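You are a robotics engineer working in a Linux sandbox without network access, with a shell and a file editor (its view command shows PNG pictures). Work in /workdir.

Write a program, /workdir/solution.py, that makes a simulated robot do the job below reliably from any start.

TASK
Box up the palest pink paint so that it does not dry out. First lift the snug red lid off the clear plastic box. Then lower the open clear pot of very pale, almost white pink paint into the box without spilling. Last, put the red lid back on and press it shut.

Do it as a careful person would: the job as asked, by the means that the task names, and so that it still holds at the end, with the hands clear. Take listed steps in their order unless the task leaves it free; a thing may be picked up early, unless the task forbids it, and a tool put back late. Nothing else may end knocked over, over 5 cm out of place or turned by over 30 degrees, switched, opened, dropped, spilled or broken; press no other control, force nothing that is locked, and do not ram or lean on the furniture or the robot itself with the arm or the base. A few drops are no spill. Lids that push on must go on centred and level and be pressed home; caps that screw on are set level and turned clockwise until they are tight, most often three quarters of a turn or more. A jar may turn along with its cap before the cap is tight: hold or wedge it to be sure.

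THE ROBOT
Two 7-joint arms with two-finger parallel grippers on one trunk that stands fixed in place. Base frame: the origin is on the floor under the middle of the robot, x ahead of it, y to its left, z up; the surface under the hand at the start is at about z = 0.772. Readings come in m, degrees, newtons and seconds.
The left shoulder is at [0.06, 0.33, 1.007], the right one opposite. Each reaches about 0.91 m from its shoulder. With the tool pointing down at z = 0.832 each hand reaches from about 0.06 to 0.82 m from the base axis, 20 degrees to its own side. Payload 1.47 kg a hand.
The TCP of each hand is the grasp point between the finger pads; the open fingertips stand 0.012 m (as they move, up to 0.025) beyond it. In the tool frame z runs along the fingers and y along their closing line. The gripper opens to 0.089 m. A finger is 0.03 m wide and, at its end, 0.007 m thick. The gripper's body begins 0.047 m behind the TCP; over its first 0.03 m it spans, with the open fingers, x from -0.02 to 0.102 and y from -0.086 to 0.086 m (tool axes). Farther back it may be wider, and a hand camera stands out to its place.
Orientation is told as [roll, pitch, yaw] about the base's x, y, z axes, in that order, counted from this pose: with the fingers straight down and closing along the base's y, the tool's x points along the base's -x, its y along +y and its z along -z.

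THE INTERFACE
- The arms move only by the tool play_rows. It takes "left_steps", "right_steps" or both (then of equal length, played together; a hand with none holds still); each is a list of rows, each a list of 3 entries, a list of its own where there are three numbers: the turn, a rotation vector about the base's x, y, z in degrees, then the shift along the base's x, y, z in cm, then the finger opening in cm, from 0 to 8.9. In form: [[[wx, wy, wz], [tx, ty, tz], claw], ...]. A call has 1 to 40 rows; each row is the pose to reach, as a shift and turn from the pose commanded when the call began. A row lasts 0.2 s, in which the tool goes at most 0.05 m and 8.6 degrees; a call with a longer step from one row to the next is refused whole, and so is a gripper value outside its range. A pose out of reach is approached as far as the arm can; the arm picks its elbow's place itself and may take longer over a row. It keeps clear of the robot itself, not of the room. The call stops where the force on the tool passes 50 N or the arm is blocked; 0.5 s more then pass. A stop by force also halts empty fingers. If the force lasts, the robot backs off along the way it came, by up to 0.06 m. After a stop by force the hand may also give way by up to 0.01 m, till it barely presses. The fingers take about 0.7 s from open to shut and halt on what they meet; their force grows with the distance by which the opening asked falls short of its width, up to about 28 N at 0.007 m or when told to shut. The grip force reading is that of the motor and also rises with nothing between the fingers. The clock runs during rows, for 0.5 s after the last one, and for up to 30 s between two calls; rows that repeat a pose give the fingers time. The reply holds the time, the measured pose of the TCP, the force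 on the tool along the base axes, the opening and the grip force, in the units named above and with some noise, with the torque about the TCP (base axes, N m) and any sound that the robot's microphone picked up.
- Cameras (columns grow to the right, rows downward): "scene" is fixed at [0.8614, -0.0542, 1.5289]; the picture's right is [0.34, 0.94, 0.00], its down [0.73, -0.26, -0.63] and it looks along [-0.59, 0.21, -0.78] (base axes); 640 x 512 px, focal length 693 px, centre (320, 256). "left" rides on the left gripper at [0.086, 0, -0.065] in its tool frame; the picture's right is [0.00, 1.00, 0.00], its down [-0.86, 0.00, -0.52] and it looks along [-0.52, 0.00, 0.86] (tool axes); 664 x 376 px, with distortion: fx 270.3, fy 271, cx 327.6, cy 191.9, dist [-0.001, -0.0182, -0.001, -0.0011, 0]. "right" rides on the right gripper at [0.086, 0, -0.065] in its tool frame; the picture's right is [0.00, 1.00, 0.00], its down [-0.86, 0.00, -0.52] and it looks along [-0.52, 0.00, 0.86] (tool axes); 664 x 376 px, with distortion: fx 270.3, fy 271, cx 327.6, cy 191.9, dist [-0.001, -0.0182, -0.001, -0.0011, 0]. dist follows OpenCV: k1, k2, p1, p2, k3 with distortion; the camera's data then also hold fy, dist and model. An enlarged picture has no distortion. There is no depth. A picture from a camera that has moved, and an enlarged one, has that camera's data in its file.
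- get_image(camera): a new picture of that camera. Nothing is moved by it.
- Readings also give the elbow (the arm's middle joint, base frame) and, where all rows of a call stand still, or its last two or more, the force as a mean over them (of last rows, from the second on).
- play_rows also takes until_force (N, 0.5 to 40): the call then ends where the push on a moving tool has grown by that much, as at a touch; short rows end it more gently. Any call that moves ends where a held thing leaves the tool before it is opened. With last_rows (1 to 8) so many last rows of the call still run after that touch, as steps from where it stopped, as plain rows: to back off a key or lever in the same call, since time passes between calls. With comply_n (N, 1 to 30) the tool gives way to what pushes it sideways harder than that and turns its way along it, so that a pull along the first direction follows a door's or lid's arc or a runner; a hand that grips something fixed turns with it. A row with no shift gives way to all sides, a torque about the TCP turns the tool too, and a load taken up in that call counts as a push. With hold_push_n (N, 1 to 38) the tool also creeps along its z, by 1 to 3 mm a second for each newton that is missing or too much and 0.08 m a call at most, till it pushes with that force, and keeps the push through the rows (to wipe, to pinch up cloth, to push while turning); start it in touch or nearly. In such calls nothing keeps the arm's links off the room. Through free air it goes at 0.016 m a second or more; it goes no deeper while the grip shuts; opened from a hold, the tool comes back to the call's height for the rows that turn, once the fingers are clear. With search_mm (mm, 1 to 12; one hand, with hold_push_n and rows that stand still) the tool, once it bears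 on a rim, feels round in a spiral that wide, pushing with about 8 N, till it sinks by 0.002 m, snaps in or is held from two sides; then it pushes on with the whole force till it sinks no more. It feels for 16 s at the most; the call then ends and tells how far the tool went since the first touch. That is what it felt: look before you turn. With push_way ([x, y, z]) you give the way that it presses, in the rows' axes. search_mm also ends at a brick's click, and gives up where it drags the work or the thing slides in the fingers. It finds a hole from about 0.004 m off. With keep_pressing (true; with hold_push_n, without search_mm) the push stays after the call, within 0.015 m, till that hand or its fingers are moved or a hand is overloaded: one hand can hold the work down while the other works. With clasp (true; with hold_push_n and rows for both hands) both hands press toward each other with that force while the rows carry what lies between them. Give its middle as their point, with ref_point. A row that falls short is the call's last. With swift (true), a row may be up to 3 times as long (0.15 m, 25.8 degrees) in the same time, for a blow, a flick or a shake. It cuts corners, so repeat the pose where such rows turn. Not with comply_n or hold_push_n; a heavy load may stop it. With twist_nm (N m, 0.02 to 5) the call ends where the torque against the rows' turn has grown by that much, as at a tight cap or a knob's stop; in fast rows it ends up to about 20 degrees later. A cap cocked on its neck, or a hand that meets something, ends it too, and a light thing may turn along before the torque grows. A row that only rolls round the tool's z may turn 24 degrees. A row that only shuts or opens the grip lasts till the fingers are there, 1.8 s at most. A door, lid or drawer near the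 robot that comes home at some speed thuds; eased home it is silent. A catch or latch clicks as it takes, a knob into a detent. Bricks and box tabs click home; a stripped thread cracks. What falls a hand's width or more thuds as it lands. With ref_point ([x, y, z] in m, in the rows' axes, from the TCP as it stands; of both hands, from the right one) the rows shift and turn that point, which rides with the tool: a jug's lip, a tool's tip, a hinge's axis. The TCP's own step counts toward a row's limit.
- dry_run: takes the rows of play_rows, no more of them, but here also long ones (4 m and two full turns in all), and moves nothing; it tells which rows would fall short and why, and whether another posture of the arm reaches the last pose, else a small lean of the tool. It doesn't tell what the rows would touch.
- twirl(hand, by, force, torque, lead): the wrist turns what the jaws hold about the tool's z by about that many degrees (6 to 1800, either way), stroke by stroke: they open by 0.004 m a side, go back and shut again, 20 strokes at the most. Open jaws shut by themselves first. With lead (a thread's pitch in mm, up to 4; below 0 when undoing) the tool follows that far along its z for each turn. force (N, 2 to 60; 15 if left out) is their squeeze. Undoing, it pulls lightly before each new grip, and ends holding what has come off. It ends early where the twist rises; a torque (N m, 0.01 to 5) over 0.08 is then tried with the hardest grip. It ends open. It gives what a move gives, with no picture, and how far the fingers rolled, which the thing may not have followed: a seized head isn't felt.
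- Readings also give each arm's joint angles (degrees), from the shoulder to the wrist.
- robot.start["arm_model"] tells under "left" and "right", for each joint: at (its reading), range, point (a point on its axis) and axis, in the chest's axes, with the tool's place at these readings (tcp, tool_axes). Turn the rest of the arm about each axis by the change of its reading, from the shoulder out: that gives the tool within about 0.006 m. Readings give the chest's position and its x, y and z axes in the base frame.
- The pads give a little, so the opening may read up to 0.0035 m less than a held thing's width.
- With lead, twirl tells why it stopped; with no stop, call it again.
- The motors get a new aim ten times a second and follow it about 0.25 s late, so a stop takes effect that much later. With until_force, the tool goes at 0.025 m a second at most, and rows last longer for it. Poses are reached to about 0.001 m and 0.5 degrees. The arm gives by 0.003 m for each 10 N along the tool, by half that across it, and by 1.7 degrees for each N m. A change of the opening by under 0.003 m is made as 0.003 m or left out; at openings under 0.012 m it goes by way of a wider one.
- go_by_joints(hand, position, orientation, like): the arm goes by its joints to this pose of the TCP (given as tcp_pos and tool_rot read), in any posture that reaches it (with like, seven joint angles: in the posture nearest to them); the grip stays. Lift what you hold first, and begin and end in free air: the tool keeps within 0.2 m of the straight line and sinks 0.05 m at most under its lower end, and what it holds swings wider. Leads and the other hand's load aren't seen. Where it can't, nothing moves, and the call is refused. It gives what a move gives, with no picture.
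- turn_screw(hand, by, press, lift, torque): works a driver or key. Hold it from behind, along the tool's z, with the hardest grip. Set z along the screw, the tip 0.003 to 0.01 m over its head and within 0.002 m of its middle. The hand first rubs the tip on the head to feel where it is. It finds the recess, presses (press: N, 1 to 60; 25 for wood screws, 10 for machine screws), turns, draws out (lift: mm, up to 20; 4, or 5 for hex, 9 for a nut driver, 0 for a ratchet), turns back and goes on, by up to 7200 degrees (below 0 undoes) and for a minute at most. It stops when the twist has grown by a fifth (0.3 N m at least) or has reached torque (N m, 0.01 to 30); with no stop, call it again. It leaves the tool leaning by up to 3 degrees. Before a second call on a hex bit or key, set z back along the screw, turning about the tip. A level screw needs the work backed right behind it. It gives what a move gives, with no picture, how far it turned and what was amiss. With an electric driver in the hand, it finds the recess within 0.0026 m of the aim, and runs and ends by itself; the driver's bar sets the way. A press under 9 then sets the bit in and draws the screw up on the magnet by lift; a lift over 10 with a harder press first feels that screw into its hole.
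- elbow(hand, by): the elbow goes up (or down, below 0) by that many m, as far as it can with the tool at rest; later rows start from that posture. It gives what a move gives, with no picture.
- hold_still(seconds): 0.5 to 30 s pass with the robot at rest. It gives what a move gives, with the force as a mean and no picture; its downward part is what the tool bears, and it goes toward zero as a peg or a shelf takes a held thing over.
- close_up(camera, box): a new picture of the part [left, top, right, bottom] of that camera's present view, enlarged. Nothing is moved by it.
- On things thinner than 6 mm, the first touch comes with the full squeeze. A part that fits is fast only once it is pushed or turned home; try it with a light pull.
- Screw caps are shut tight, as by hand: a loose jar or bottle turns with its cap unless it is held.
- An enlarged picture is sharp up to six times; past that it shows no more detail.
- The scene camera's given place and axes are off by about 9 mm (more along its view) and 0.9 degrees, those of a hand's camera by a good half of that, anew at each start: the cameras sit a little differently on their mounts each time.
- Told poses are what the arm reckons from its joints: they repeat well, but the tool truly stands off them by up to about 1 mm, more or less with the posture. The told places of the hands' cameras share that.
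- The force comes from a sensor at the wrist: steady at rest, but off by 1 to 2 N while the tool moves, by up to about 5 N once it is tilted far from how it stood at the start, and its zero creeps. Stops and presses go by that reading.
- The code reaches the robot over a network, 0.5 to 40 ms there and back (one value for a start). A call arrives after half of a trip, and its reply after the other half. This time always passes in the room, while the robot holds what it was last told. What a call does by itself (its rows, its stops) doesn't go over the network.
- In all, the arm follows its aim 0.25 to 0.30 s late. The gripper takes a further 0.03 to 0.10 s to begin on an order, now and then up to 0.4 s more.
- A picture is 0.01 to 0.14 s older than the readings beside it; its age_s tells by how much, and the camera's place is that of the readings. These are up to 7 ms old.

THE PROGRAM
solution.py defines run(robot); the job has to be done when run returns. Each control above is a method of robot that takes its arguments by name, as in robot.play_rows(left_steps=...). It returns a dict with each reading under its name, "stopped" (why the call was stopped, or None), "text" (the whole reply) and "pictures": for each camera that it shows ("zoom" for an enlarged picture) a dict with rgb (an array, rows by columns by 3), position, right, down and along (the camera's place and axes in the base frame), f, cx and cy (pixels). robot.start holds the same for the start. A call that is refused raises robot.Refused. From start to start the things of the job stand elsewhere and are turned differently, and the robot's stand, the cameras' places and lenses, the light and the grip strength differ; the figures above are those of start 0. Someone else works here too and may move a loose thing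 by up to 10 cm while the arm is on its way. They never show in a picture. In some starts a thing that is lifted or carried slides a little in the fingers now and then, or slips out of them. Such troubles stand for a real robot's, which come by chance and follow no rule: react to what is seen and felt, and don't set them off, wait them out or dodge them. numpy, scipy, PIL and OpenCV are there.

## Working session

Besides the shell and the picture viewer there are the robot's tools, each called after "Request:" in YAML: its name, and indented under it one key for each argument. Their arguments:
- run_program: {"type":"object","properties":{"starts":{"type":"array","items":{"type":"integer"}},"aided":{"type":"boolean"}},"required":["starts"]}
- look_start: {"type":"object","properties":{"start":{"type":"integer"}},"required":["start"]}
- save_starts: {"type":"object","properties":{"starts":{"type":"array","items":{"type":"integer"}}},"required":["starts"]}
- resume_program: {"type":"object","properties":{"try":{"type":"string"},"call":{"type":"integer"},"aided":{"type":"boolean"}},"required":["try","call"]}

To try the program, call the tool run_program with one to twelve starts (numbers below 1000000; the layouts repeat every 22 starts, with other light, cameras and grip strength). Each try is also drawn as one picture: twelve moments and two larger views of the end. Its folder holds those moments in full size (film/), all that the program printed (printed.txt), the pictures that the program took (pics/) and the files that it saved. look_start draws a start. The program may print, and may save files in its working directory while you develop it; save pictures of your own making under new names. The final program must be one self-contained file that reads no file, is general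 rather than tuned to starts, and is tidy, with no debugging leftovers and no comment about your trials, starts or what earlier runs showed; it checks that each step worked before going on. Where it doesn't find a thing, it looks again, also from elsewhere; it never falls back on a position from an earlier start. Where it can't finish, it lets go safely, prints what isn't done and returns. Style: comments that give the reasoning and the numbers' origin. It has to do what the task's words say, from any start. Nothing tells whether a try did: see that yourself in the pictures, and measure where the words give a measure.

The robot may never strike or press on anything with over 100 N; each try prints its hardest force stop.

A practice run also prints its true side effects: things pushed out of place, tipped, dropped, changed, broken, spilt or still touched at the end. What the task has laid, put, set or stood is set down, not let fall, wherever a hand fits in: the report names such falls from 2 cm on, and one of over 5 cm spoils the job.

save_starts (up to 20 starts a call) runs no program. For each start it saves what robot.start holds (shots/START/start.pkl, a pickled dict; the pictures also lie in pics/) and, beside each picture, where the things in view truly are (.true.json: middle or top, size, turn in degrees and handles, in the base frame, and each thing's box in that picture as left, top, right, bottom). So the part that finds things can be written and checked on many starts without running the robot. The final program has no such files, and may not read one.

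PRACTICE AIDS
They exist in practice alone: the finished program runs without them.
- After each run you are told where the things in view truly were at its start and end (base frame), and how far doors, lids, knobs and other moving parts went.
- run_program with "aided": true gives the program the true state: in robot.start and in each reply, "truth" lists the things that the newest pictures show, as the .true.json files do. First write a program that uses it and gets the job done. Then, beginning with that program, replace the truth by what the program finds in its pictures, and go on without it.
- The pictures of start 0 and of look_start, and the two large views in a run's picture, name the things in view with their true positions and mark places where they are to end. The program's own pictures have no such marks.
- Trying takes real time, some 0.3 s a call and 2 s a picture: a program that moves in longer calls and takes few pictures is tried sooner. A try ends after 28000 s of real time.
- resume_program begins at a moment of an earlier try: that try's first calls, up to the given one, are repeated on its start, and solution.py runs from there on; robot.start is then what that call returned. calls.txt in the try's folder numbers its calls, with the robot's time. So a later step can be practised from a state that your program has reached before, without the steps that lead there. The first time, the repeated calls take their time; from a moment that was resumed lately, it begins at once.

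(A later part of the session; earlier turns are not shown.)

```bash
cd /workdir; for s in 0 1 20; do echo == $s; cat runs/017_start$s/printed.txt | cut -c1-150 | head -75; done
```

```text
== 0
W left [0.48 0.05 0.  ] [0.59  0.218 0.   ]
hold r 20.0 [0.4199, 0.0503, 0.7984] [1.3, 67.8, -178.8] F [1.1, 0.6, -0.3] w 0.0788  
   q [64.8, 27.4, 1.0, 130.1, -103.9, 60.8, 155.8] [0.136, -0.1648, 1.2431]
touch l 33.9 [0.4503, 0.0922, 0.8613] [0.3, -0.2, 179.9] F [-0.2, 0.1, 0.7] w 0.0234 and): the force on the tool changed  
pinch l 35.3 [0.4504, 0.0928, 0.8613] [0.3, -0.1, 179.9] F [0.0, 1.3, 0.6] w 0.0119  
   pull 0 [-1.0, 1.3, -2.4] 0 
   pull 1 [-1.7, 1.6, -5.1] 0 
   pull 2 [-2.5, 1.8, -7.0] 1 
   pull 3 [-3.0, 1.8, -7.9] 1 
   * . odds [0.483, 0.049, 0.803] -1.0 1 t 40.1
   * . lid [0.484, 0.048, 0.841] -1.0 0 t 40.1
   pull 4 [-4.2, 1.2, -1.6] 1 pop
   * pulled odds [0.48, 0.05, 0.802] 0.0 0 t 41.2
   * pulled lid [0.485, 0.05, 0.855] 0.0 1 t 41.2
pulled l 41.2 [0.4549, 0.0925, 0.8856] [-0.2, 0.2, -179.8] F [0.0, 0.1, -0.6] w 0.0119  
   * .side lid [0.491, -0.086, 0.857] 0.0 3 t 43.6
   * .side lid [0.491, -0.084, 0.794] 0.0 4 t 45.7
   * parked lid [0.491, -0.084, 0.786] 0.0 4 t 47.5
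parked l 47.5 [0.4599, -0.0412, 0.8144] [-0.6, 3.4, -179.6] F [0.1, -0.1, -0.3] w 0.0119 and): the force on the tool changed  
grasp [0, 0, 90]
potgrip l 60.3 [0.5898, 0.2174, 0.8046] [0.2, 0.3, 90.0] F [-0.2, -0.1, 0.3] w 0.0648  
   * potlift pot  [0.59, 0.218, 0.872] 125.0 1 t 62.5
potlift l 62.5 [0.5903, 0.2176, 0.8771] [-0.1, -0.1, 89.9] F [-0.2, 0.0, -1.5] w 0.0648  
   * potover pot  [0.492, 0.05, 0.872] 125.0 1 t 67.0
potover l 67.0 [0.4922, 0.0498, 0.8775] [-0.2, -0.1, 90.0] F [-0.1, -0.1, -1.3] w 0.0648  
   * potin pot  [0.492, 0.051, 0.803] 125.0 0 t 71.5
potin l 71.5 [0.4916, 0.0505, 0.8086] [-0.1, -0.1, 90.4] F [-0.2, -0.1, -1.4] w 0.0648 hand): the force on the tool changed 
touch2 l 82.6 [0.491, -0.0402, 0.8155] [0.1, 3.5, -180.0] F [-0.1, 0.2, 1.0] w 0.0234 and): the force on the tool changed  
pinch2 l 83.7 [0.491, -0.0402, 0.8156] [0.1, 3.5, -180.0] F [-0.3, -0.1, 0.5] w 0.0119  
   * lift2 lid [0.492, -0.084, 0.855] 0.0 3 t 85.7
lift2 l 85.7 [0.4917, -0.0412, 0.885] [-0.1, 3.1, 180.0] F [-0.2, 0.1, -0.2] w 0.0119  
   * back lid [0.478, 0.05, 0.854] 0.0 0 t 87.6
back l 87.6 [0.4794, 0.093, 0.8839] [-0.1, 0.3, 180.0] F [-0.1, -0.1, -0.3] w 0.0119  
   * low lid [0.481, 0.049, 0.848] 0.0 0 t 88.8
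low l 88.8 [0.4822, 0.0925, 0.8779] [0.3, 0.1, 179.9] F [-0.2, 0.1, 0.0] w 0.0119  
   * low lid [0.479, 0.051, 0.842] 0.0 0 t 90.0
low l 90.0 [0.4807, 0.0944, 0.8719] [0.1, -0.4, 179.9] F [-0.2, -0.1, 0.0] w 0.0119  
   * . lid [0.479, 0.053, 0.841] 0.0 10 t 91.2
   * centre lid [0.479, 0.053, 0.841] 0.0 0 t 96.4
centre l 96.4 [0.4799, 0.0503, 0.8701] [0.2, 0.1, -180.0] F [0.0, 0.1, 0.7] w 0.0 hand): the force on the tool changed 
   * press lid [0.481, 0.053, 0.838] 0.0 9 t 100.2
press l 100.2 [0.4818, 0.0495, 0.8669] [0.5, 0.0, -180.0] F [-10.0, 5.3, 28.1] w 0.0  
   SHORT . left 0.0132 []
END [0.479, 0.054, 0.838] [0.48, 0.05, 0.802] [0.492, 0.051, 0.803]
                                                                                                                                                      
== 1
W right [ 0.53 -0.05  0.  ] [ 0.661 -0.171  0.   ]
hold l 19.5 [0.4702, -0.0508, 0.7983] [0.6, 67.9, -179.5] F [-0.3, 0.1, 2.7] w 0.0785  
   q [86.1, 34.1, -29.0, 124.4, -103.0, 44.2, 159.1] [0.0987, 0.1301, 1.2241]
touch r 32.6 [0.5001, -0.0931, 0.8612] [-0.1, 0.0, 180.0] F [-0.4, -0.1, 0.6] w 0.0235 hand): the force on the tool changed 
pinch r 34.0 [0.5011, -0.0929, 0.8614] [0.0, 0.0, -180.0] F [-0.1, -1.8, 0.0] w 0.0119  
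   pull 0 [-0.5, -1.6, -3.3] 0 
   pull 1 [-1.6, -1.3, -5.4] 0 
   pull 2 [-1.9, -1.7, -7.3] 1 
   pull 3 [-2.7, -1.4, -8.6] 1 
   pull 4 [-3.0, -0.8, -10.0] 1 
   * . odds [0.537, -0.051, 0.814] 0.0 2 t 40.4
   * . lid [0.537, -0.05, 0.843] 0.0 2 t 40.4
   pull 5 [2.3, -0.2, 0.2] 2 
   pull 6 [1.5, 0.9, -1.6] 2 
   pull 7 [1.7, 1.3, -4.6] 2 
   pull 8 [0.0, 1.0, -6.0] 2 
   pull 9 [-0.5, 1.7, -8.1] 2 
   pull 10 [-1.3, 1.6, -9.2] 2 
   pull 11 [-1.9, 1.3, -11.1] 2 
   * pulled odds [0.538, -0.051, 0.81] 0.0 5 t 47.6
   * pulled lid [0.54, -0.05, 0.857] 0.0 2 t 47.6
pulled r 47.6 [0.5103, -0.0926, 0.8887] [-0.2, -0.2, 179.6] F [-0.1, 0.1, -0.1] w 0.0119  pop
   SHORT pulled right 0.0035 []
   * .side lid [0.541, 0.004, 0.842] -3.0 12 t 48.8
.side r 48.8 [0.51, -0.0301, 0.8867] [0.0, 1.3, 179.7] F [-0.1, 0.4, 0.5] w 0.0 hand): the held thing left the tool; 
   * .side lid [0.545, 0.059, 0.785] 17.0 3 t 51.5
parked r 53.8 [0.5104, 0.042, 0.8123] [0.1, 3.0, -179.9] F [-0.1, 0.1, 0.1] w 0.0 hand): the force on the tool changed 
   * . lid [0.545, 0.067, 0.785] 17.0 3 t 55.3
   SHORT . right 0.039 ['row 3 (row 3: joint 1 at its end (1 is at the shoulder); short by 0.003 m and 0.0 degrees)']
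grasp [0, 0, -90]
potgrip r 67.3 [0.6613, -0.1711, 0.8047] [-0.3, 0.2, -90.3] F [-0.1, 0.0, -0.2] w 0.0653  
   * potlift pot  [0.661, -0.171, 0.872] -147.0 0 t 69.4
potlift r 69.4 [0.6605, -0.1712, 0.8774] [0.2, -0.1, -89.8] F [-0.1, 0.1, -1.8] w 0.0653  
   * potover pot  [0.55, -0.051, 0.871] -147.0 0 t 73.4
potover r 73.4 [0.5499, -0.0506, 0.8767] [0.2, -0.1, -90.2] F [-0.1, -0.1, -1.9] w 0.0653  
   * potin pot  [0.55, -0.051, 0.81] -147.0 0 t 77.7
potin r 77.7 [0.5502, -0.0508, 0.8157] [-0.3, 0.1, -90.2] F [-0.1, 0.1, -1.6] w 0.0653  hand): the force on the tool change 
   * . pot  [0.551, -0.05, 0.807] -150.0 5 t 78.8
touch2 r 87.8 [0.5578, 0.0253, 0.8194] [-0.1, 3.3, -163.0] F [-0.3, 0.4, 0.4] w 0.0241 hand): the force on the tool changed 
pinch2 r 89.1 [0.5578, 0.0253, 0.8194] [-0.1, 3.3, -163.0] F [-0.3, 0.2, 0.1] w 0.0  
lift2 r 91.1 [0.558, 0.0261, 0.8849] [-0.2, 3.3, -163.0] F [-0.1, -0.1, -0.7] w 0.0  
back r 93.1 [0.5374, -0.0929, 0.8851] [0.2, 0.0, -180.0] F [-0.1, 0.3, 0.2] w 0.0  
low r 101.7 [0.531, -0.2101, 0.8774] [0.3, -0.1, 180.0] F [0.0, 0.0, -0.2] w 0.0  
low r 110.3 [0.5246, -0.3273, 0.8711] [-0.1, 0.2, 179.9] F [0.1, 0.4, -0.3] w 0.0  
centre r 119.9 [0.5381, -0.0493, 0.8605] [0.1, -0.3, 179.9] F [-0.1, 0.1, 0.5] w 0.0  hand): the force on the tool change 
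   * press odds [0.539, -0.049, 0.805] 0.0 3 t 123.7
   * press pot  [0.552, -0.048, 0.806] -150.0 3 t 123.7
press r 123.7 [0.5382, -0.0478, 0.8572] [-0.1, -0.5, -180.0] F [-4.5, -5.3, 21.5] w 0.0  
   * . odds [0.538, -0.051, 0.808] -1.0 5 t 124.8
   * . pot  [0.552, -0.051, 0.808] -150.0 5 t 124.8
   SHORT . right 0.0131 []
   * . odds [0.54, -0.049, 0.802] 0.0 0 t 128.7
   * . pot  [0.554, -0.049, 0.803] -149.0 0 t 128.7
END [0.545, 0.067, 0.785] [0.54, -0.049, 0.802] [0.554, -0.049, 0.803]
                                                                                                                                                      
== 20
W right [0.58 0.05 0.  ] [ 0.723 -0.071  0.   ]
hold l 19.2 [0.52, 0.0503, 0.798] [0.2, 68.1, -179.7] F [-0.5, 0.2, 1.2] w 0.0785  
   q [68.4, 27.4, -23.8, 133.3, -124.4, 46.4, 168.3] [0.145, 0.1731, 1.245]
touch r 31.6 [0.5501, 0.0088, 0.8608] [-0.1, 0.0, 179.0] F [-0.3, -0.2, 0.8] w 0.024 hand): the force on the tool changed 
pinch r 33.0 [0.55, 0.0088, 0.8609] [-0.1, 0.0, 179.1] F [-0.4, -0.1, 0.4] w 0.012  
   pull 0 [-2.2, 0.2, -2.8] 0 
   pull 1 [-2.5, 0.5, -4.6] 0 
   pull 2 [-3.0, 0.9, -6.8] 0 
   pull 3 [-3.7, 0.5, -8.4] 1 
   * . odds [0.584, 0.052, 0.803] 0.0 1 t 37.6
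   * . lid [0.585, 0.052, 0.842] 0.0 0 t 37.6
   pull 4 [-5.6, 0.4, -0.8] 1 pop
   * pulled odds [0.58, 0.051, 0.802] 0.0 0 t 38.8
   * pulled lid [0.587, 0.05, 0.853] -2.0 3 t 38.8
pulled r 38.8 [0.5551, 0.0091, 0.8835] [0.0, 0.2, 178.4] F [0.1, 0.0, -0.6] w 0.012  
   * .side lid [0.594, 0.184, 0.855] 0.0 5 t 41.5
   * .side lid [0.592, 0.185, 0.795] 0.0 5 t 42.9
   * parked lid [0.593, 0.186, 0.788] 0.0 4 t 44.7
parked r 44.7 [0.561, 0.1433, 0.8163] [0.1, 3.3, -179.9] F [-0.1, -0.1, -0.4] w 0.012 hand): the force on the tool changed 
   * . lid [0.593, 0.185, 0.785] 0.0 3 t 46.6
   SHORT . right 0.0728 ['row 3 (row 3: the arm is stretched; short by 0.037 m and 1.0 degrees)']
grasp [0, 15, -180]
potgrip r 61.0 [0.7223, -0.0707, 0.805] [-0.2, 14.7, 179.9] F [-0.9, -0.2, 0.2] w 0.0643  
   * potlift pot  [0.724, -0.072, 0.871] -159.0 1 t 63.1
potlift r 63.1 [0.7232, -0.0713, 0.8773] [0.2, 15.0, 180.0] F [-0.4, -0.1, -2.0] w 0.0643  
   * potover pot  [0.594, 0.051, 0.872] -74.0 5 t 68.2
potover r 68.2 [0.5932, 0.0511, 0.8767] [0.1, 15.2, -89.9] F [0.1, -0.4, -1.8] w 0.0636  
   * potin pot  [0.594, 0.051, 0.805] -74.0 4 t 72.7
potin r 72.7 [0.593, 0.0518, 0.81] [0.0, 15.2, -90.0] F [-0.1, 0.0, -0.4] w 0.0636  hand): the force on the tool change 
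   * . pot  [0.594, 0.052, 0.803] -75.0 0 t 73.9
   SHORT .lidlook right 0.0279 ['row 11 (row 11: the arm is stretched; short by 0.006 m and 4.0 degrees)']
touch2 r 83.5 [0.5935, 0.1425, 0.8151] [-0.1, 3.3, 180.0] F [-0.4, -0.1, 0.6] w 0.0235 hand): the force on the tool changed 
pinch2 r 84.7 [0.5935, 0.1424, 0.8152] [0.0, 3.3, 180.0] F [0.1, 0.1, 0.3] w 0.012  
   * lift2 lid [0.593, 0.183, 0.855] 0.0 3 t 86.6
lift2 r 86.6 [0.5934, 0.1408, 0.8846] [0.0, 3.3, 180.0] F [-0.2, -0.1, -0.9] w 0.012  
   * back lid [0.578, 0.051, 0.855] 0.0 0 t 88.6
back r 88.6 [0.5797, 0.0091, 0.8848] [0.0, 0.3, -179.9] F [-0.1, 0.1, -0.4] w 0.012  
   * low lid [0.583, 0.05, 0.848] 0.0 0 t 89.9
low r 89.9 [0.5847, 0.0078, 0.8776] [0.0, 0.3, -179.9] F [0.0, -0.1, -0.2] w 0.012  
   * low lid [0.58, 0.051, 0.841] 0.0 0 t 91.1
low r 91.1 [0.582, 0.009, 0.8708] [-0.1, -0.3, -179.9] F [0.0, 0.0, 0.0] w 0.012  
   * . lid [0.58, 0.051, 0.837] 0.0 4 t 92.2
   * centre lid [0.581, 0.051, 0.833] -1.0 0 t 99.4
centre r 99.4 [0.5812, 0.051, 0.8613] [0.3, 0.0, 179.9] F [0.0, 0.1, 0.7] w 0.0  hand): the force on the tool change 
press r 103.1 [0.5819, 0.0515, 0.8599] [0.0, 0.2, -179.9] F [-7.6, -5.4, 19.7] w 0.0  snap
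   SHORT . right 0.0161 []
END [0.581, 0.051, 0.831] [0.581, 0.051, 0.802] [0.594, 0.053, 0.803]
                                                                                                                                                      
```

```bash
cd /workdir && ls runs/017_start1 && python3 -c "
import pickle,glob
for s,W in ((1,'right'),(20,'right'),(0,'left')):
    L=pickle.load(open(glob.glob(f'runs/017_start{s}/**/log.pkl',recursive=True)[0],'rb'))
    print(s)
    for e in L:
        h=e['cam']; r=e['rd']; print('  ',e['tag'],h,r[h+'_tcp_pos'],r[h+'_joint angles'],r[h+'_elbow'])
"
```

```text
calls.txt
film
film.png
log.pkl
pics
printed.txt
solution.py
1
   Hcal0 left [0.5002, -0.049, 1.0013] [64.2, 23.4, -30.1, 83.8, 11.9, 75.9, -146.7] [0.1521, 0.199, 1.2579]
   Hcal90 left [0.4994, -0.0509, 0.9987] [74.5, 27.0, -44.1, 83.7, 19.0, 77.0, -60.7] [0.1399, 0.179, 1.2511]
   Hcal180 left [0.5001, -0.0501, 0.9998] [83.5, 33.1, -59.3, 82.7, 28.6, 80.3, 23.4] [0.1259, 0.1539, 1.2378]
   prehold_hi left [0.4106, -0.0495, 0.9203] [93.7, 8.4, -28.0, 135.2, -93.0, 55.2, 139.7] [0.0791, 0.2401, 1.2899]
   prehold left [0.4177, -0.0498, 0.8182] [92.7, 27.1, -28.2, 130.9, -96.7, 49.4, 155.4] [0.0769, 0.1551, 1.247]
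   held left [0.4702, -0.0508, 0.7983] [86.1, 34.1, -29.0, 124.4, -103.0, 44.2, 159.1] [0.0987, 0.1301, 1.2241]
   Wcal0 right [0.5303, -0.0932, 1.0097] [147.6, -23.1, -109.3, 97.0, -22.4, 76.2, -137.4] [0.1972, -0.358, 1.27]
   Wcal90 right [0.5297, -0.0926, 1.0103] [155.9, -16.8, -121.6, 97.5, -14.8, 74.2, -52.7] [0.1799, -0.3351, 1.2801]
   Wcal180 right [0.5296, -0.0931, 1.0099] [154.9, -17.4, -120.2, 97.5, -15.7, 74.4, 38.0] [0.1811, -0.3369, 1.2789]
   Whover right [0.5005, -0.0935, 0.9196] [152.8, -15.8, -120.5, 114.4, -16.0, 58.5, 39.5] [0.1742, -0.338, 1.282]
   pinched right [0.5011, -0.0929, 0.8614] [156.0, -22.8, -123.9, 117.8, -24.3, 51.5, 45.5] [0.2061, -0.3479, 1.2661]
   pinchedH left [0.4702, -0.0503, 0.7983] [86.1, 34.0, -29.0, 124.5, -103.0, 44.3, 159.1] [0.0987, 0.1301, 1.2241]
   pulled right [0.5103, -0.0926, 0.8887] [154.4, -22.0, -121.9, 114.2, -22.3, 55.9, 44.0] [0.2019, -0.3479, 1.268]
   pulledH left [0.4702, -0.0507, 0.7983] [85.9, 34.0, -28.9, 124.5, -103.3, 44.1, 159.2] [0.1, 0.131, 1.2241]
   side right [0.51, -0.0301, 0.8867] [163.9, -29.4, -122.3, 107.3, -30.1, 58.6, 54.5] [0.2341, -0.3341, 1.249]
   parked right [0.5323, 0.0733, 0.9336] [175.4, -64.9, -93.1, 76.1, -65.8, 92.9, 71.5] [0.3301, -0.2991, 1.129]
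   openH left [0.4702, -0.0508, 0.7979] [85.9, 34.0, -28.9, 124.4, -103.3, 44.1, 159.2] [0.1002, 0.1299, 1.224]
   pot90 right [0.6117, -0.1728, 0.9792] [143.6, -69.7, -77.4, 84.4, -70.4, 103.4, -37.6] [0.3088, -0.4491, 1.119]
   pothover right [0.6606, -0.1702, 0.9304] [150.9, -72.5, -84.6, 74.3, -74.6, 100.0, -42.4] [0.3279, -0.4199, 1.1]
   potlow right [0.6613, -0.1706, 0.8646] [148.3, -78.3, -87.2, 80.2, -79.1, 94.6, -40.9] [0.3309, -0.4359, 1.0691]
   potgrip right [0.6613, -0.1711, 0.8047] [147.5, -82.4, -91.6, 82.4, -81.9, 89.4, -40.0] [0.333, -0.4421, 1.0449]
   potlift right [0.6605, -0.1712, 0.8774] [148.4, -77.1, -86.7, 79.7, -78.0, 95.4, -41.2] [0.3301, -0.435, 1.0748]
   potover right [0.5499, -0.0506, 0.8767] [152.4, -76.7, -84.1, 96.4, -76.3, 94.3, -19.8] [0.336, -0.4151, 1.08]
   potoverH left [0.4701, -0.0508, 0.7978] [85.9, 34.0, -28.8, 124.4, -103.3, 44.2, 159.2] [0.1002, 0.1299, 1.224]
   filled90 right [0.5505, -0.0512, 0.9797] [155.5, -68.1, -78.2, 86.8, -68.5, 102.3, -22.9] [0.3251, -0.3938, 1.1259]
   filledH left [0.4699, -0.0502, 0.796] [85.7, 34.1, -28.7, 124.4, -103.2, 43.9, 159.0] [0.1, 0.1299, 1.224]
   lidlook right [0.5151, 0.0666, 0.9601] [173.6, -61.4, -91.9, 77.9, -61.7, 94.3, 72.0] [0.322, -0.3069, 1.1462]
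   lidhover right [0.5568, 0.0268, 0.8701] [164.8, -69.2, -94.6, 87.8, -71.5, 84.3, 54.1] [0.3389, -0.3519, 1.107]
   lift2 right [0.558, 0.0261, 0.8849] [165.0, -67.3, -94.5, 86.8, -69.6, 85.0, 53.5] [0.3362, -0.35, 1.1159]
   hoverH left [0.4699, -0.0501, 0.796] [85.6, 34.1, -28.7, 124.4, -103.2, 43.9, 158.9] [0.101, 0.1299, 1.2239]
   hoverW right [0.5374, -0.0929, 0.8851] [143.0, -64.4, -89.7, 104.2, -65.1, 84.4, 66.0] [0.302, -0.4471, 1.134]
   lowH left [0.4699, -0.0501, 0.796] [85.6, 34.1, -28.7, 124.4, -103.2, 43.9, 158.9] [0.101, 0.1299, 1.2239]
   lowH left [0.4699, -0.0501, 0.796] [85.6, 34.1, -28.6, 124.4, -103.2, 43.9, 158.9] [0.101, 0.1299, 1.2239]
   released left [0.47, -0.0501, 0.796] [85.6, 34.1, -28.6, 124.4, -103.2, 43.9, 158.9] [0.101, 0.1299, 1.2239]
   pressed left [0.4704, -0.0509, 0.7967] [85.6, 34.1, -28.7, 124.4, -103.6, 44.1, 159.3] [0.101, 0.1302, 1.2241]
   end left [0.4177, -0.0502, 0.9498] [91.3, 4.4, -26.3, 134.3, -91.5, 55.9, 134.3] [0.0821, 0.2599, 1.2961]
20
   Hcal0 left [0.5498, 0.0502, 1.0014] [39.6, 17.6, -11.7, 89.2, 3.6, 73.4, -152.7] [0.1732, 0.251, 1.2707]
   Hcal90 left [0.5504, 0.0497, 0.9991] [48.7, 18.7, -22.8, 89.3, 7.4, 73.5, -65.0] [0.1669, 0.239, 1.269]
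   Hcal180 left [0.5502, 0.0499, 0.9991] [58.0, 20.1, -34.3, 89.5, 11.6, 73.7, 22.2] [0.1598, 0.2261, 1.2671]
   prehold_hi left [0.4594, 0.05, 0.9213] [71.7, -2.6, -21.1, 146.5, -110.0, 50.2, 142.8] [0.0891, 0.3018, 1.302]
   prehold left [0.4683, 0.0502, 0.8175] [74.5, 19.1, -23.5, 141.8, -118.6, 50.5, 164.8] [0.118, 0.2002, 1.2682]
   held left [0.52, 0.0503, 0.798] [68.4, 27.4, -23.8, 133.3, -124.4, 46.4, 168.3] [0.145, 0.1731, 1.245]
   Wcal0 right [0.5816, 0.0085, 1.0107] [52.6, 34.2, -30.9, 66.7, 16.9, 83.5, -155.9] [0.204, -0.1858, 1.224]
   Wcal90 right [0.5804, 0.0084, 1.0094] [61.7, 37.9, -46.5, 67.2, 26.2, 85.1, -70.2] [0.1928, -0.164, 1.2159]
   Wcal180 right [0.5813, 0.0076, 1.0101] [67.8, 43.5, -60.7, 66.6, 36.8, 88.5, 14.8] [0.1859, -0.1429, 1.202]
   Whover right [0.5506, 0.0081, 0.9199] [78.9, 43.1, -62.4, 87.1, 39.1, 73.8, 12.3] [0.1481, -0.1251, 1.2041]
   pinched right [0.55, 0.0088, 0.8609] [77.9, 46.1, -58.3, 91.5, 41.9, 66.6, 10.8] [0.1521, -0.114, 1.19]
   pinchedH left [0.5198, 0.0503, 0.798] [68.3, 27.4, -23.8, 133.3, -124.6, 46.4, 168.4] [0.145, 0.1731, 1.245]
   pulled right [0.5551, 0.0091, 0.8835] [77.2, 45.0, -59.1, 89.0, 40.4, 69.3, 12.5] [0.154, -0.1189, 1.1948]
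   pulledH left [0.5196, 0.0504, 0.7977] [68.4, 27.4, -23.7, 133.4, -124.4, 46.6, 168.3] [0.1452, 0.173, 1.2449]
   side right [0.5613, 0.1417, 0.8838] [68.2, 57.0, -47.9, 59.2, 37.9, 75.3, 27.9] [0.195, -0.0992, 1.137]
   parked right [0.5743, 0.1638, 0.9027] [49.6, 68.9, -28.9, 22.0, 25.7, 90.5, 39.1] [0.267, -0.1261, 1.0701]
   openH left [0.5201, 0.0505, 0.7978] [68.3, 27.4, -23.7, 133.3, -124.4, 46.4, 168.2] [0.1452, 0.173, 1.2449]
   pot90 right [0.6732, -0.0712, 0.9802] [30.4, 45.5, -15.9, 49.8, 11.5, 86.3, -71.7] [0.278, -0.219, 1.1759]
   pothover right [0.7237, -0.0707, 0.9309] [44.1, 45.2, -34.1, 68.8, 21.1, 58.1, 12.6] [0.2519, -0.185, 1.1831]
   potlow right [0.723, -0.0712, 0.8639] [45.1, 49.3, -34.0, 73.6, 24.5, 50.6, 10.7] [0.258, -0.1729, 1.1649]
   potgrip right [0.7223, -0.0707, 0.805] [43.8, 53.5, -31.0, 75.7, 26.3, 44.1, 9.8] [0.2679, -0.1679, 1.1451]
   potlift right [0.7232, -0.0713, 0.8773] [44.5, 48.0, -33.1, 73.2, 22.8, 51.5, 11.5] [0.2562, -0.177, 1.1709]
   potover right [0.5932, 0.0511, 0.8767] [38.2, 35.4, -8.3, 85.5, 22.2, 53.2, -70.7] [0.231, -0.2051, 1.2161]
   potoverH left [0.5201, 0.0504, 0.7978] [68.2, 27.4, -23.7, 133.3, -124.4, 46.5, 168.2] [0.1452, 0.173, 1.2449]
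   filled90 right [0.5928, 0.0517, 0.9813] [36.4, 31.0, -6.9, 75.2, 17.5, 67.2, -65.1] [0.221, -0.2191, 1.231]
   filledH left [0.52, 0.0505, 0.7976] [68.2, 27.4, -23.6, 133.3, -124.4, 46.5, 168.2] [0.1452, 0.173, 1.2449]
   lidlook right [0.5687, 0.1578, 0.9629] [47.8, 63.2, -18.9, 21.7, 16.0, 93.5, 23.5] [0.2631, -0.1309, 1.095]
   lidhover right [0.5925, 0.1422, 0.8692] [49.2, 58.4, -16.2, 46.2, 12.1, 74.5, 37.8] [0.2519, -0.131, 1.118]
   lift2 right [0.5934, 0.1408, 0.8846] [48.6, 57.6, -15.5, 45.0, 11.3, 76.0, 38.0] [0.2521, -0.133, 1.1209]
   hoverH left [0.5201, 0.0506, 0.7976] [68.2, 27.4, -23.6, 133.3, -124.4, 46.6, 168.2] [0.1458, 0.1728, 1.2451]
   hoverW right [0.5797, 0.0091, 0.8848] [46.1, 34.3, -17.0, 84.6, 10.6, 62.3, 26.9] [0.214, -0.192, 1.221]
   lowH left [0.52, 0.0505, 0.7976] [68.2, 27.4, -23.6, 133.3, -124.4, 46.5, 168.2] [0.1458, 0.1728, 1.2451]
   lowH left [0.52, 0.0506, 0.7976] [68.2, 27.4, -23.6, 133.3, -124.4, 46.6, 168.2] [0.1458, 0.1728, 1.2451]
   released left [0.5201, 0.0506, 0.7976] [68.2, 27.4, -23.6, 133.3, -124.4, 46.6, 168.2] [0.1458, 0.1728, 1.2451]
   pressed left [0.5195, 0.05, 0.7976] [68.2, 27.4, -23.5, 133.3, -124.4, 46.5, 168.1] [0.145, 0.1731, 1.2449]
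   end left [0.4607, 0.0521, 0.9502] [71.2, -7.7, -21.1, 146.6, -107.4, 49.8, 136.8] [0.0811, 0.327, 1.3041]
0
   Hcal0 right [0.4502, 0.0492, 0.9999] [36.6, 13.5, 8.6, 94.9, -2.1, 71.9, -134.4] [0.151, -0.2529, 1.2802]
   Hcal90 right [0.4503, 0.0496, 1.0002] [42.3, 13.4, 2.2, 94.6, -0.5, 72.0, -45.6] [0.1471, -0.248, 1.2802]
   Hcal180 right [0.4487, 0.0515, 1.0001] [48.1, 13.4, -4.2, 94.8, 1.2, 71.7, 43.5] [0.142, -0.2441, 1.28]
   prehold_hi right [0.3608, 0.0498, 0.9195] [64.4, 5.1, 10.1, 138.4, -89.0, 64.2, 140.3] [0.0851, -0.2559, 1.2941]
   prehold right [0.3678, 0.0499, 0.8179] [69.3, 22.1, 4.2, 134.8, -96.7, 64.9, 155.0] [0.1132, -0.18, 1.2591]
   held right [0.4199, 0.0503, 0.7984] [64.8, 27.4, 1.0, 130.1, -103.9, 60.8, 155.8] [0.136, -0.1648, 1.2431]
   Wcal0 left [0.4803, 0.095, 1.0094] [104.6, 3.7, -77.1, 108.9, 3.9, 70.3, -153.7] [0.102, 0.2868, 1.2991]
   Wcal90 left [0.4794, 0.0922, 1.01] [111.9, 17.1, -90.6, 108.1, 17.9, 72.9, -74.4] [0.0768, 0.231, 1.287]
   Wcal180 left [0.4798, 0.0932, 1.0102] [107.3, 39.4, -98.9, 106.2, 39.1, 83.0, 0.3] [0.0559, 0.1431, 1.238]
   Whover left [0.4496, 0.0931, 0.9189] [113.3, 43.2, -95.7, 121.1, 45.8, 71.4, -2.4] [0.0298, 0.129, 1.224]
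   pinched left [0.4504, 0.0928, 0.8613] [109.0, 43.9, -86.8, 124.9, 50.8, 63.8, -5.1] [0.043, 0.1189, 1.216]
   pinchedH right [0.42, 0.0498, 0.7984] [64.8, 27.4, 1.0, 130.1, -103.7, 60.9, 155.8] [0.136, -0.1648, 1.2431]
   pulled left [0.4549, 0.0925, 0.8856] [110.1, 43.2, -89.8, 122.8, 48.0, 66.5, -3.4] [0.0402, 0.124, 1.2211]
   pulledH right [0.4201, 0.05, 0.7981] [64.8, 27.5, 1.0, 130.2, -104.0, 60.9, 155.9] [0.1359, -0.1649, 1.2429]
   side left [0.4601, -0.0425, 0.8855] [101.4, 38.6, -69.2, 106.7, 39.9, 60.9, 17.0] [0.0688, 0.1269, 1.2239]
   parked left [0.4894, -0.0846, 0.9696] [81.3, 34.6, -52.2, 82.2, 27.7, 76.4, 27.6] [0.1298, 0.1451, 1.23]
   openH right [0.4203, 0.0501, 0.7982] [64.8, 27.5, 1.0, 130.1, -103.9, 60.9, 155.8] [0.1362, -0.165, 1.2431]
   pot90 left [0.5406, 0.2184, 0.9803] [63.1, 6.3, -52.1, 110.0, 5.5, 66.2, -81.1] [0.1262, 0.2909, 1.295]
   pothover left [0.5908, 0.2176, 0.9299] [55.9, 23.0, -50.6, 102.8, 19.5, 63.6, -91.5] [0.1749, 0.2331, 1.2639]
   potlow left [0.5893, 0.2186, 0.8654] [54.3, 28.1, -48.1, 107.7, 25.1, 55.3, -95.1] [0.1899, 0.2161, 1.249]
   potgrip left [0.5898, 0.2174, 0.8046] [49.9, 33.7, -42.2, 109.6, 30.3, 48.5, -98.4] [0.2121, 0.2041, 1.2288]
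   potlift left [0.5903, 0.2176, 0.8771] [54.4, 26.9, -48.2, 107.0, 23.6, 56.6, -94.1] [0.187, 0.2199, 1.252]
   potover left [0.4922, 0.0498, 0.8775] [76.5, 20.3, -47.1, 113.9, 18.3, 53.3, -69.9] [0.129, 0.2069, 1.2689]
   potoverH right [0.4203, 0.0501, 0.7982] [64.8, 27.5, 1.0, 130.1, -103.9, 60.9, 155.8] [0.1369, -0.165, 1.243]
   filled90 left [0.493, 0.0501, 0.9801] [78.6, 12.5, -49.9, 104.4, 10.3, 68.0, -64.6] [0.1181, 0.243, 1.2861]
   filledH right [0.4203, 0.0501, 0.7981] [64.8, 27.5, 1.0, 130.1, -103.9, 60.8, 155.8] [0.1369, -0.165, 1.243]
   lidlook left [0.4612, -0.0845, 0.9596] [89.1, 32.4, -56.5, 89.4, 27.7, 73.4, 28.8] [0.1071, 0.1491, 1.239]
   lidhover left [0.4904, -0.0412, 0.8705] [87.6, 35.5, -55.2, 102.5, 32.2, 57.1, 20.5] [0.1109, 0.1379, 1.228]
   lift2 left [0.4917, -0.0412, 0.885] [85.0, 32.2, -52.0, 101.7, 27.4, 57.7, 23.3] [0.1169, 0.151, 1.2381]
   hoverH right [0.4202, 0.0501, 0.798] [64.8, 27.5, 1.0, 130.1, -103.9, 60.9, 155.8] [0.1369, -0.165, 1.243]
   hoverW left [0.4794, 0.093, 0.8839] [89.1, 16.3, -62.4, 121.4, 18.1, 52.1, 16.3] [0.108, 0.2248, 1.281]
   lowH right [0.4202, 0.0502, 0.798] [64.8, 27.5, 1.0, 130.1, -103.9, 60.9, 155.8] [0.1369, -0.165, 1.243]
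   lowH right [0.4201, 0.0502, 0.798] [64.8, 27.5, 1.0, 130.1, -103.9, 60.9, 155.8] [0.1369, -0.165, 1.243]
   released right [0.4202, 0.0502, 0.798] [64.8, 27.5, 1.0, 130.1, -103.9, 60.9, 155.8] [0.1369, -0.165, 1.243]
   pressed right [0.4196, 0.0504, 0.7981] [64.8, 27.5, 1.1, 130.1, -103.8, 60.9, 155.8] [0.1369, -0.165, 1.243]
   end right [0.3608, 0.0499, 0.9497] [67.0, 0.5, 7.2, 138.4, -86.5, 63.2, 134.9] [0.0751, -0.2771, 1.2999]
```

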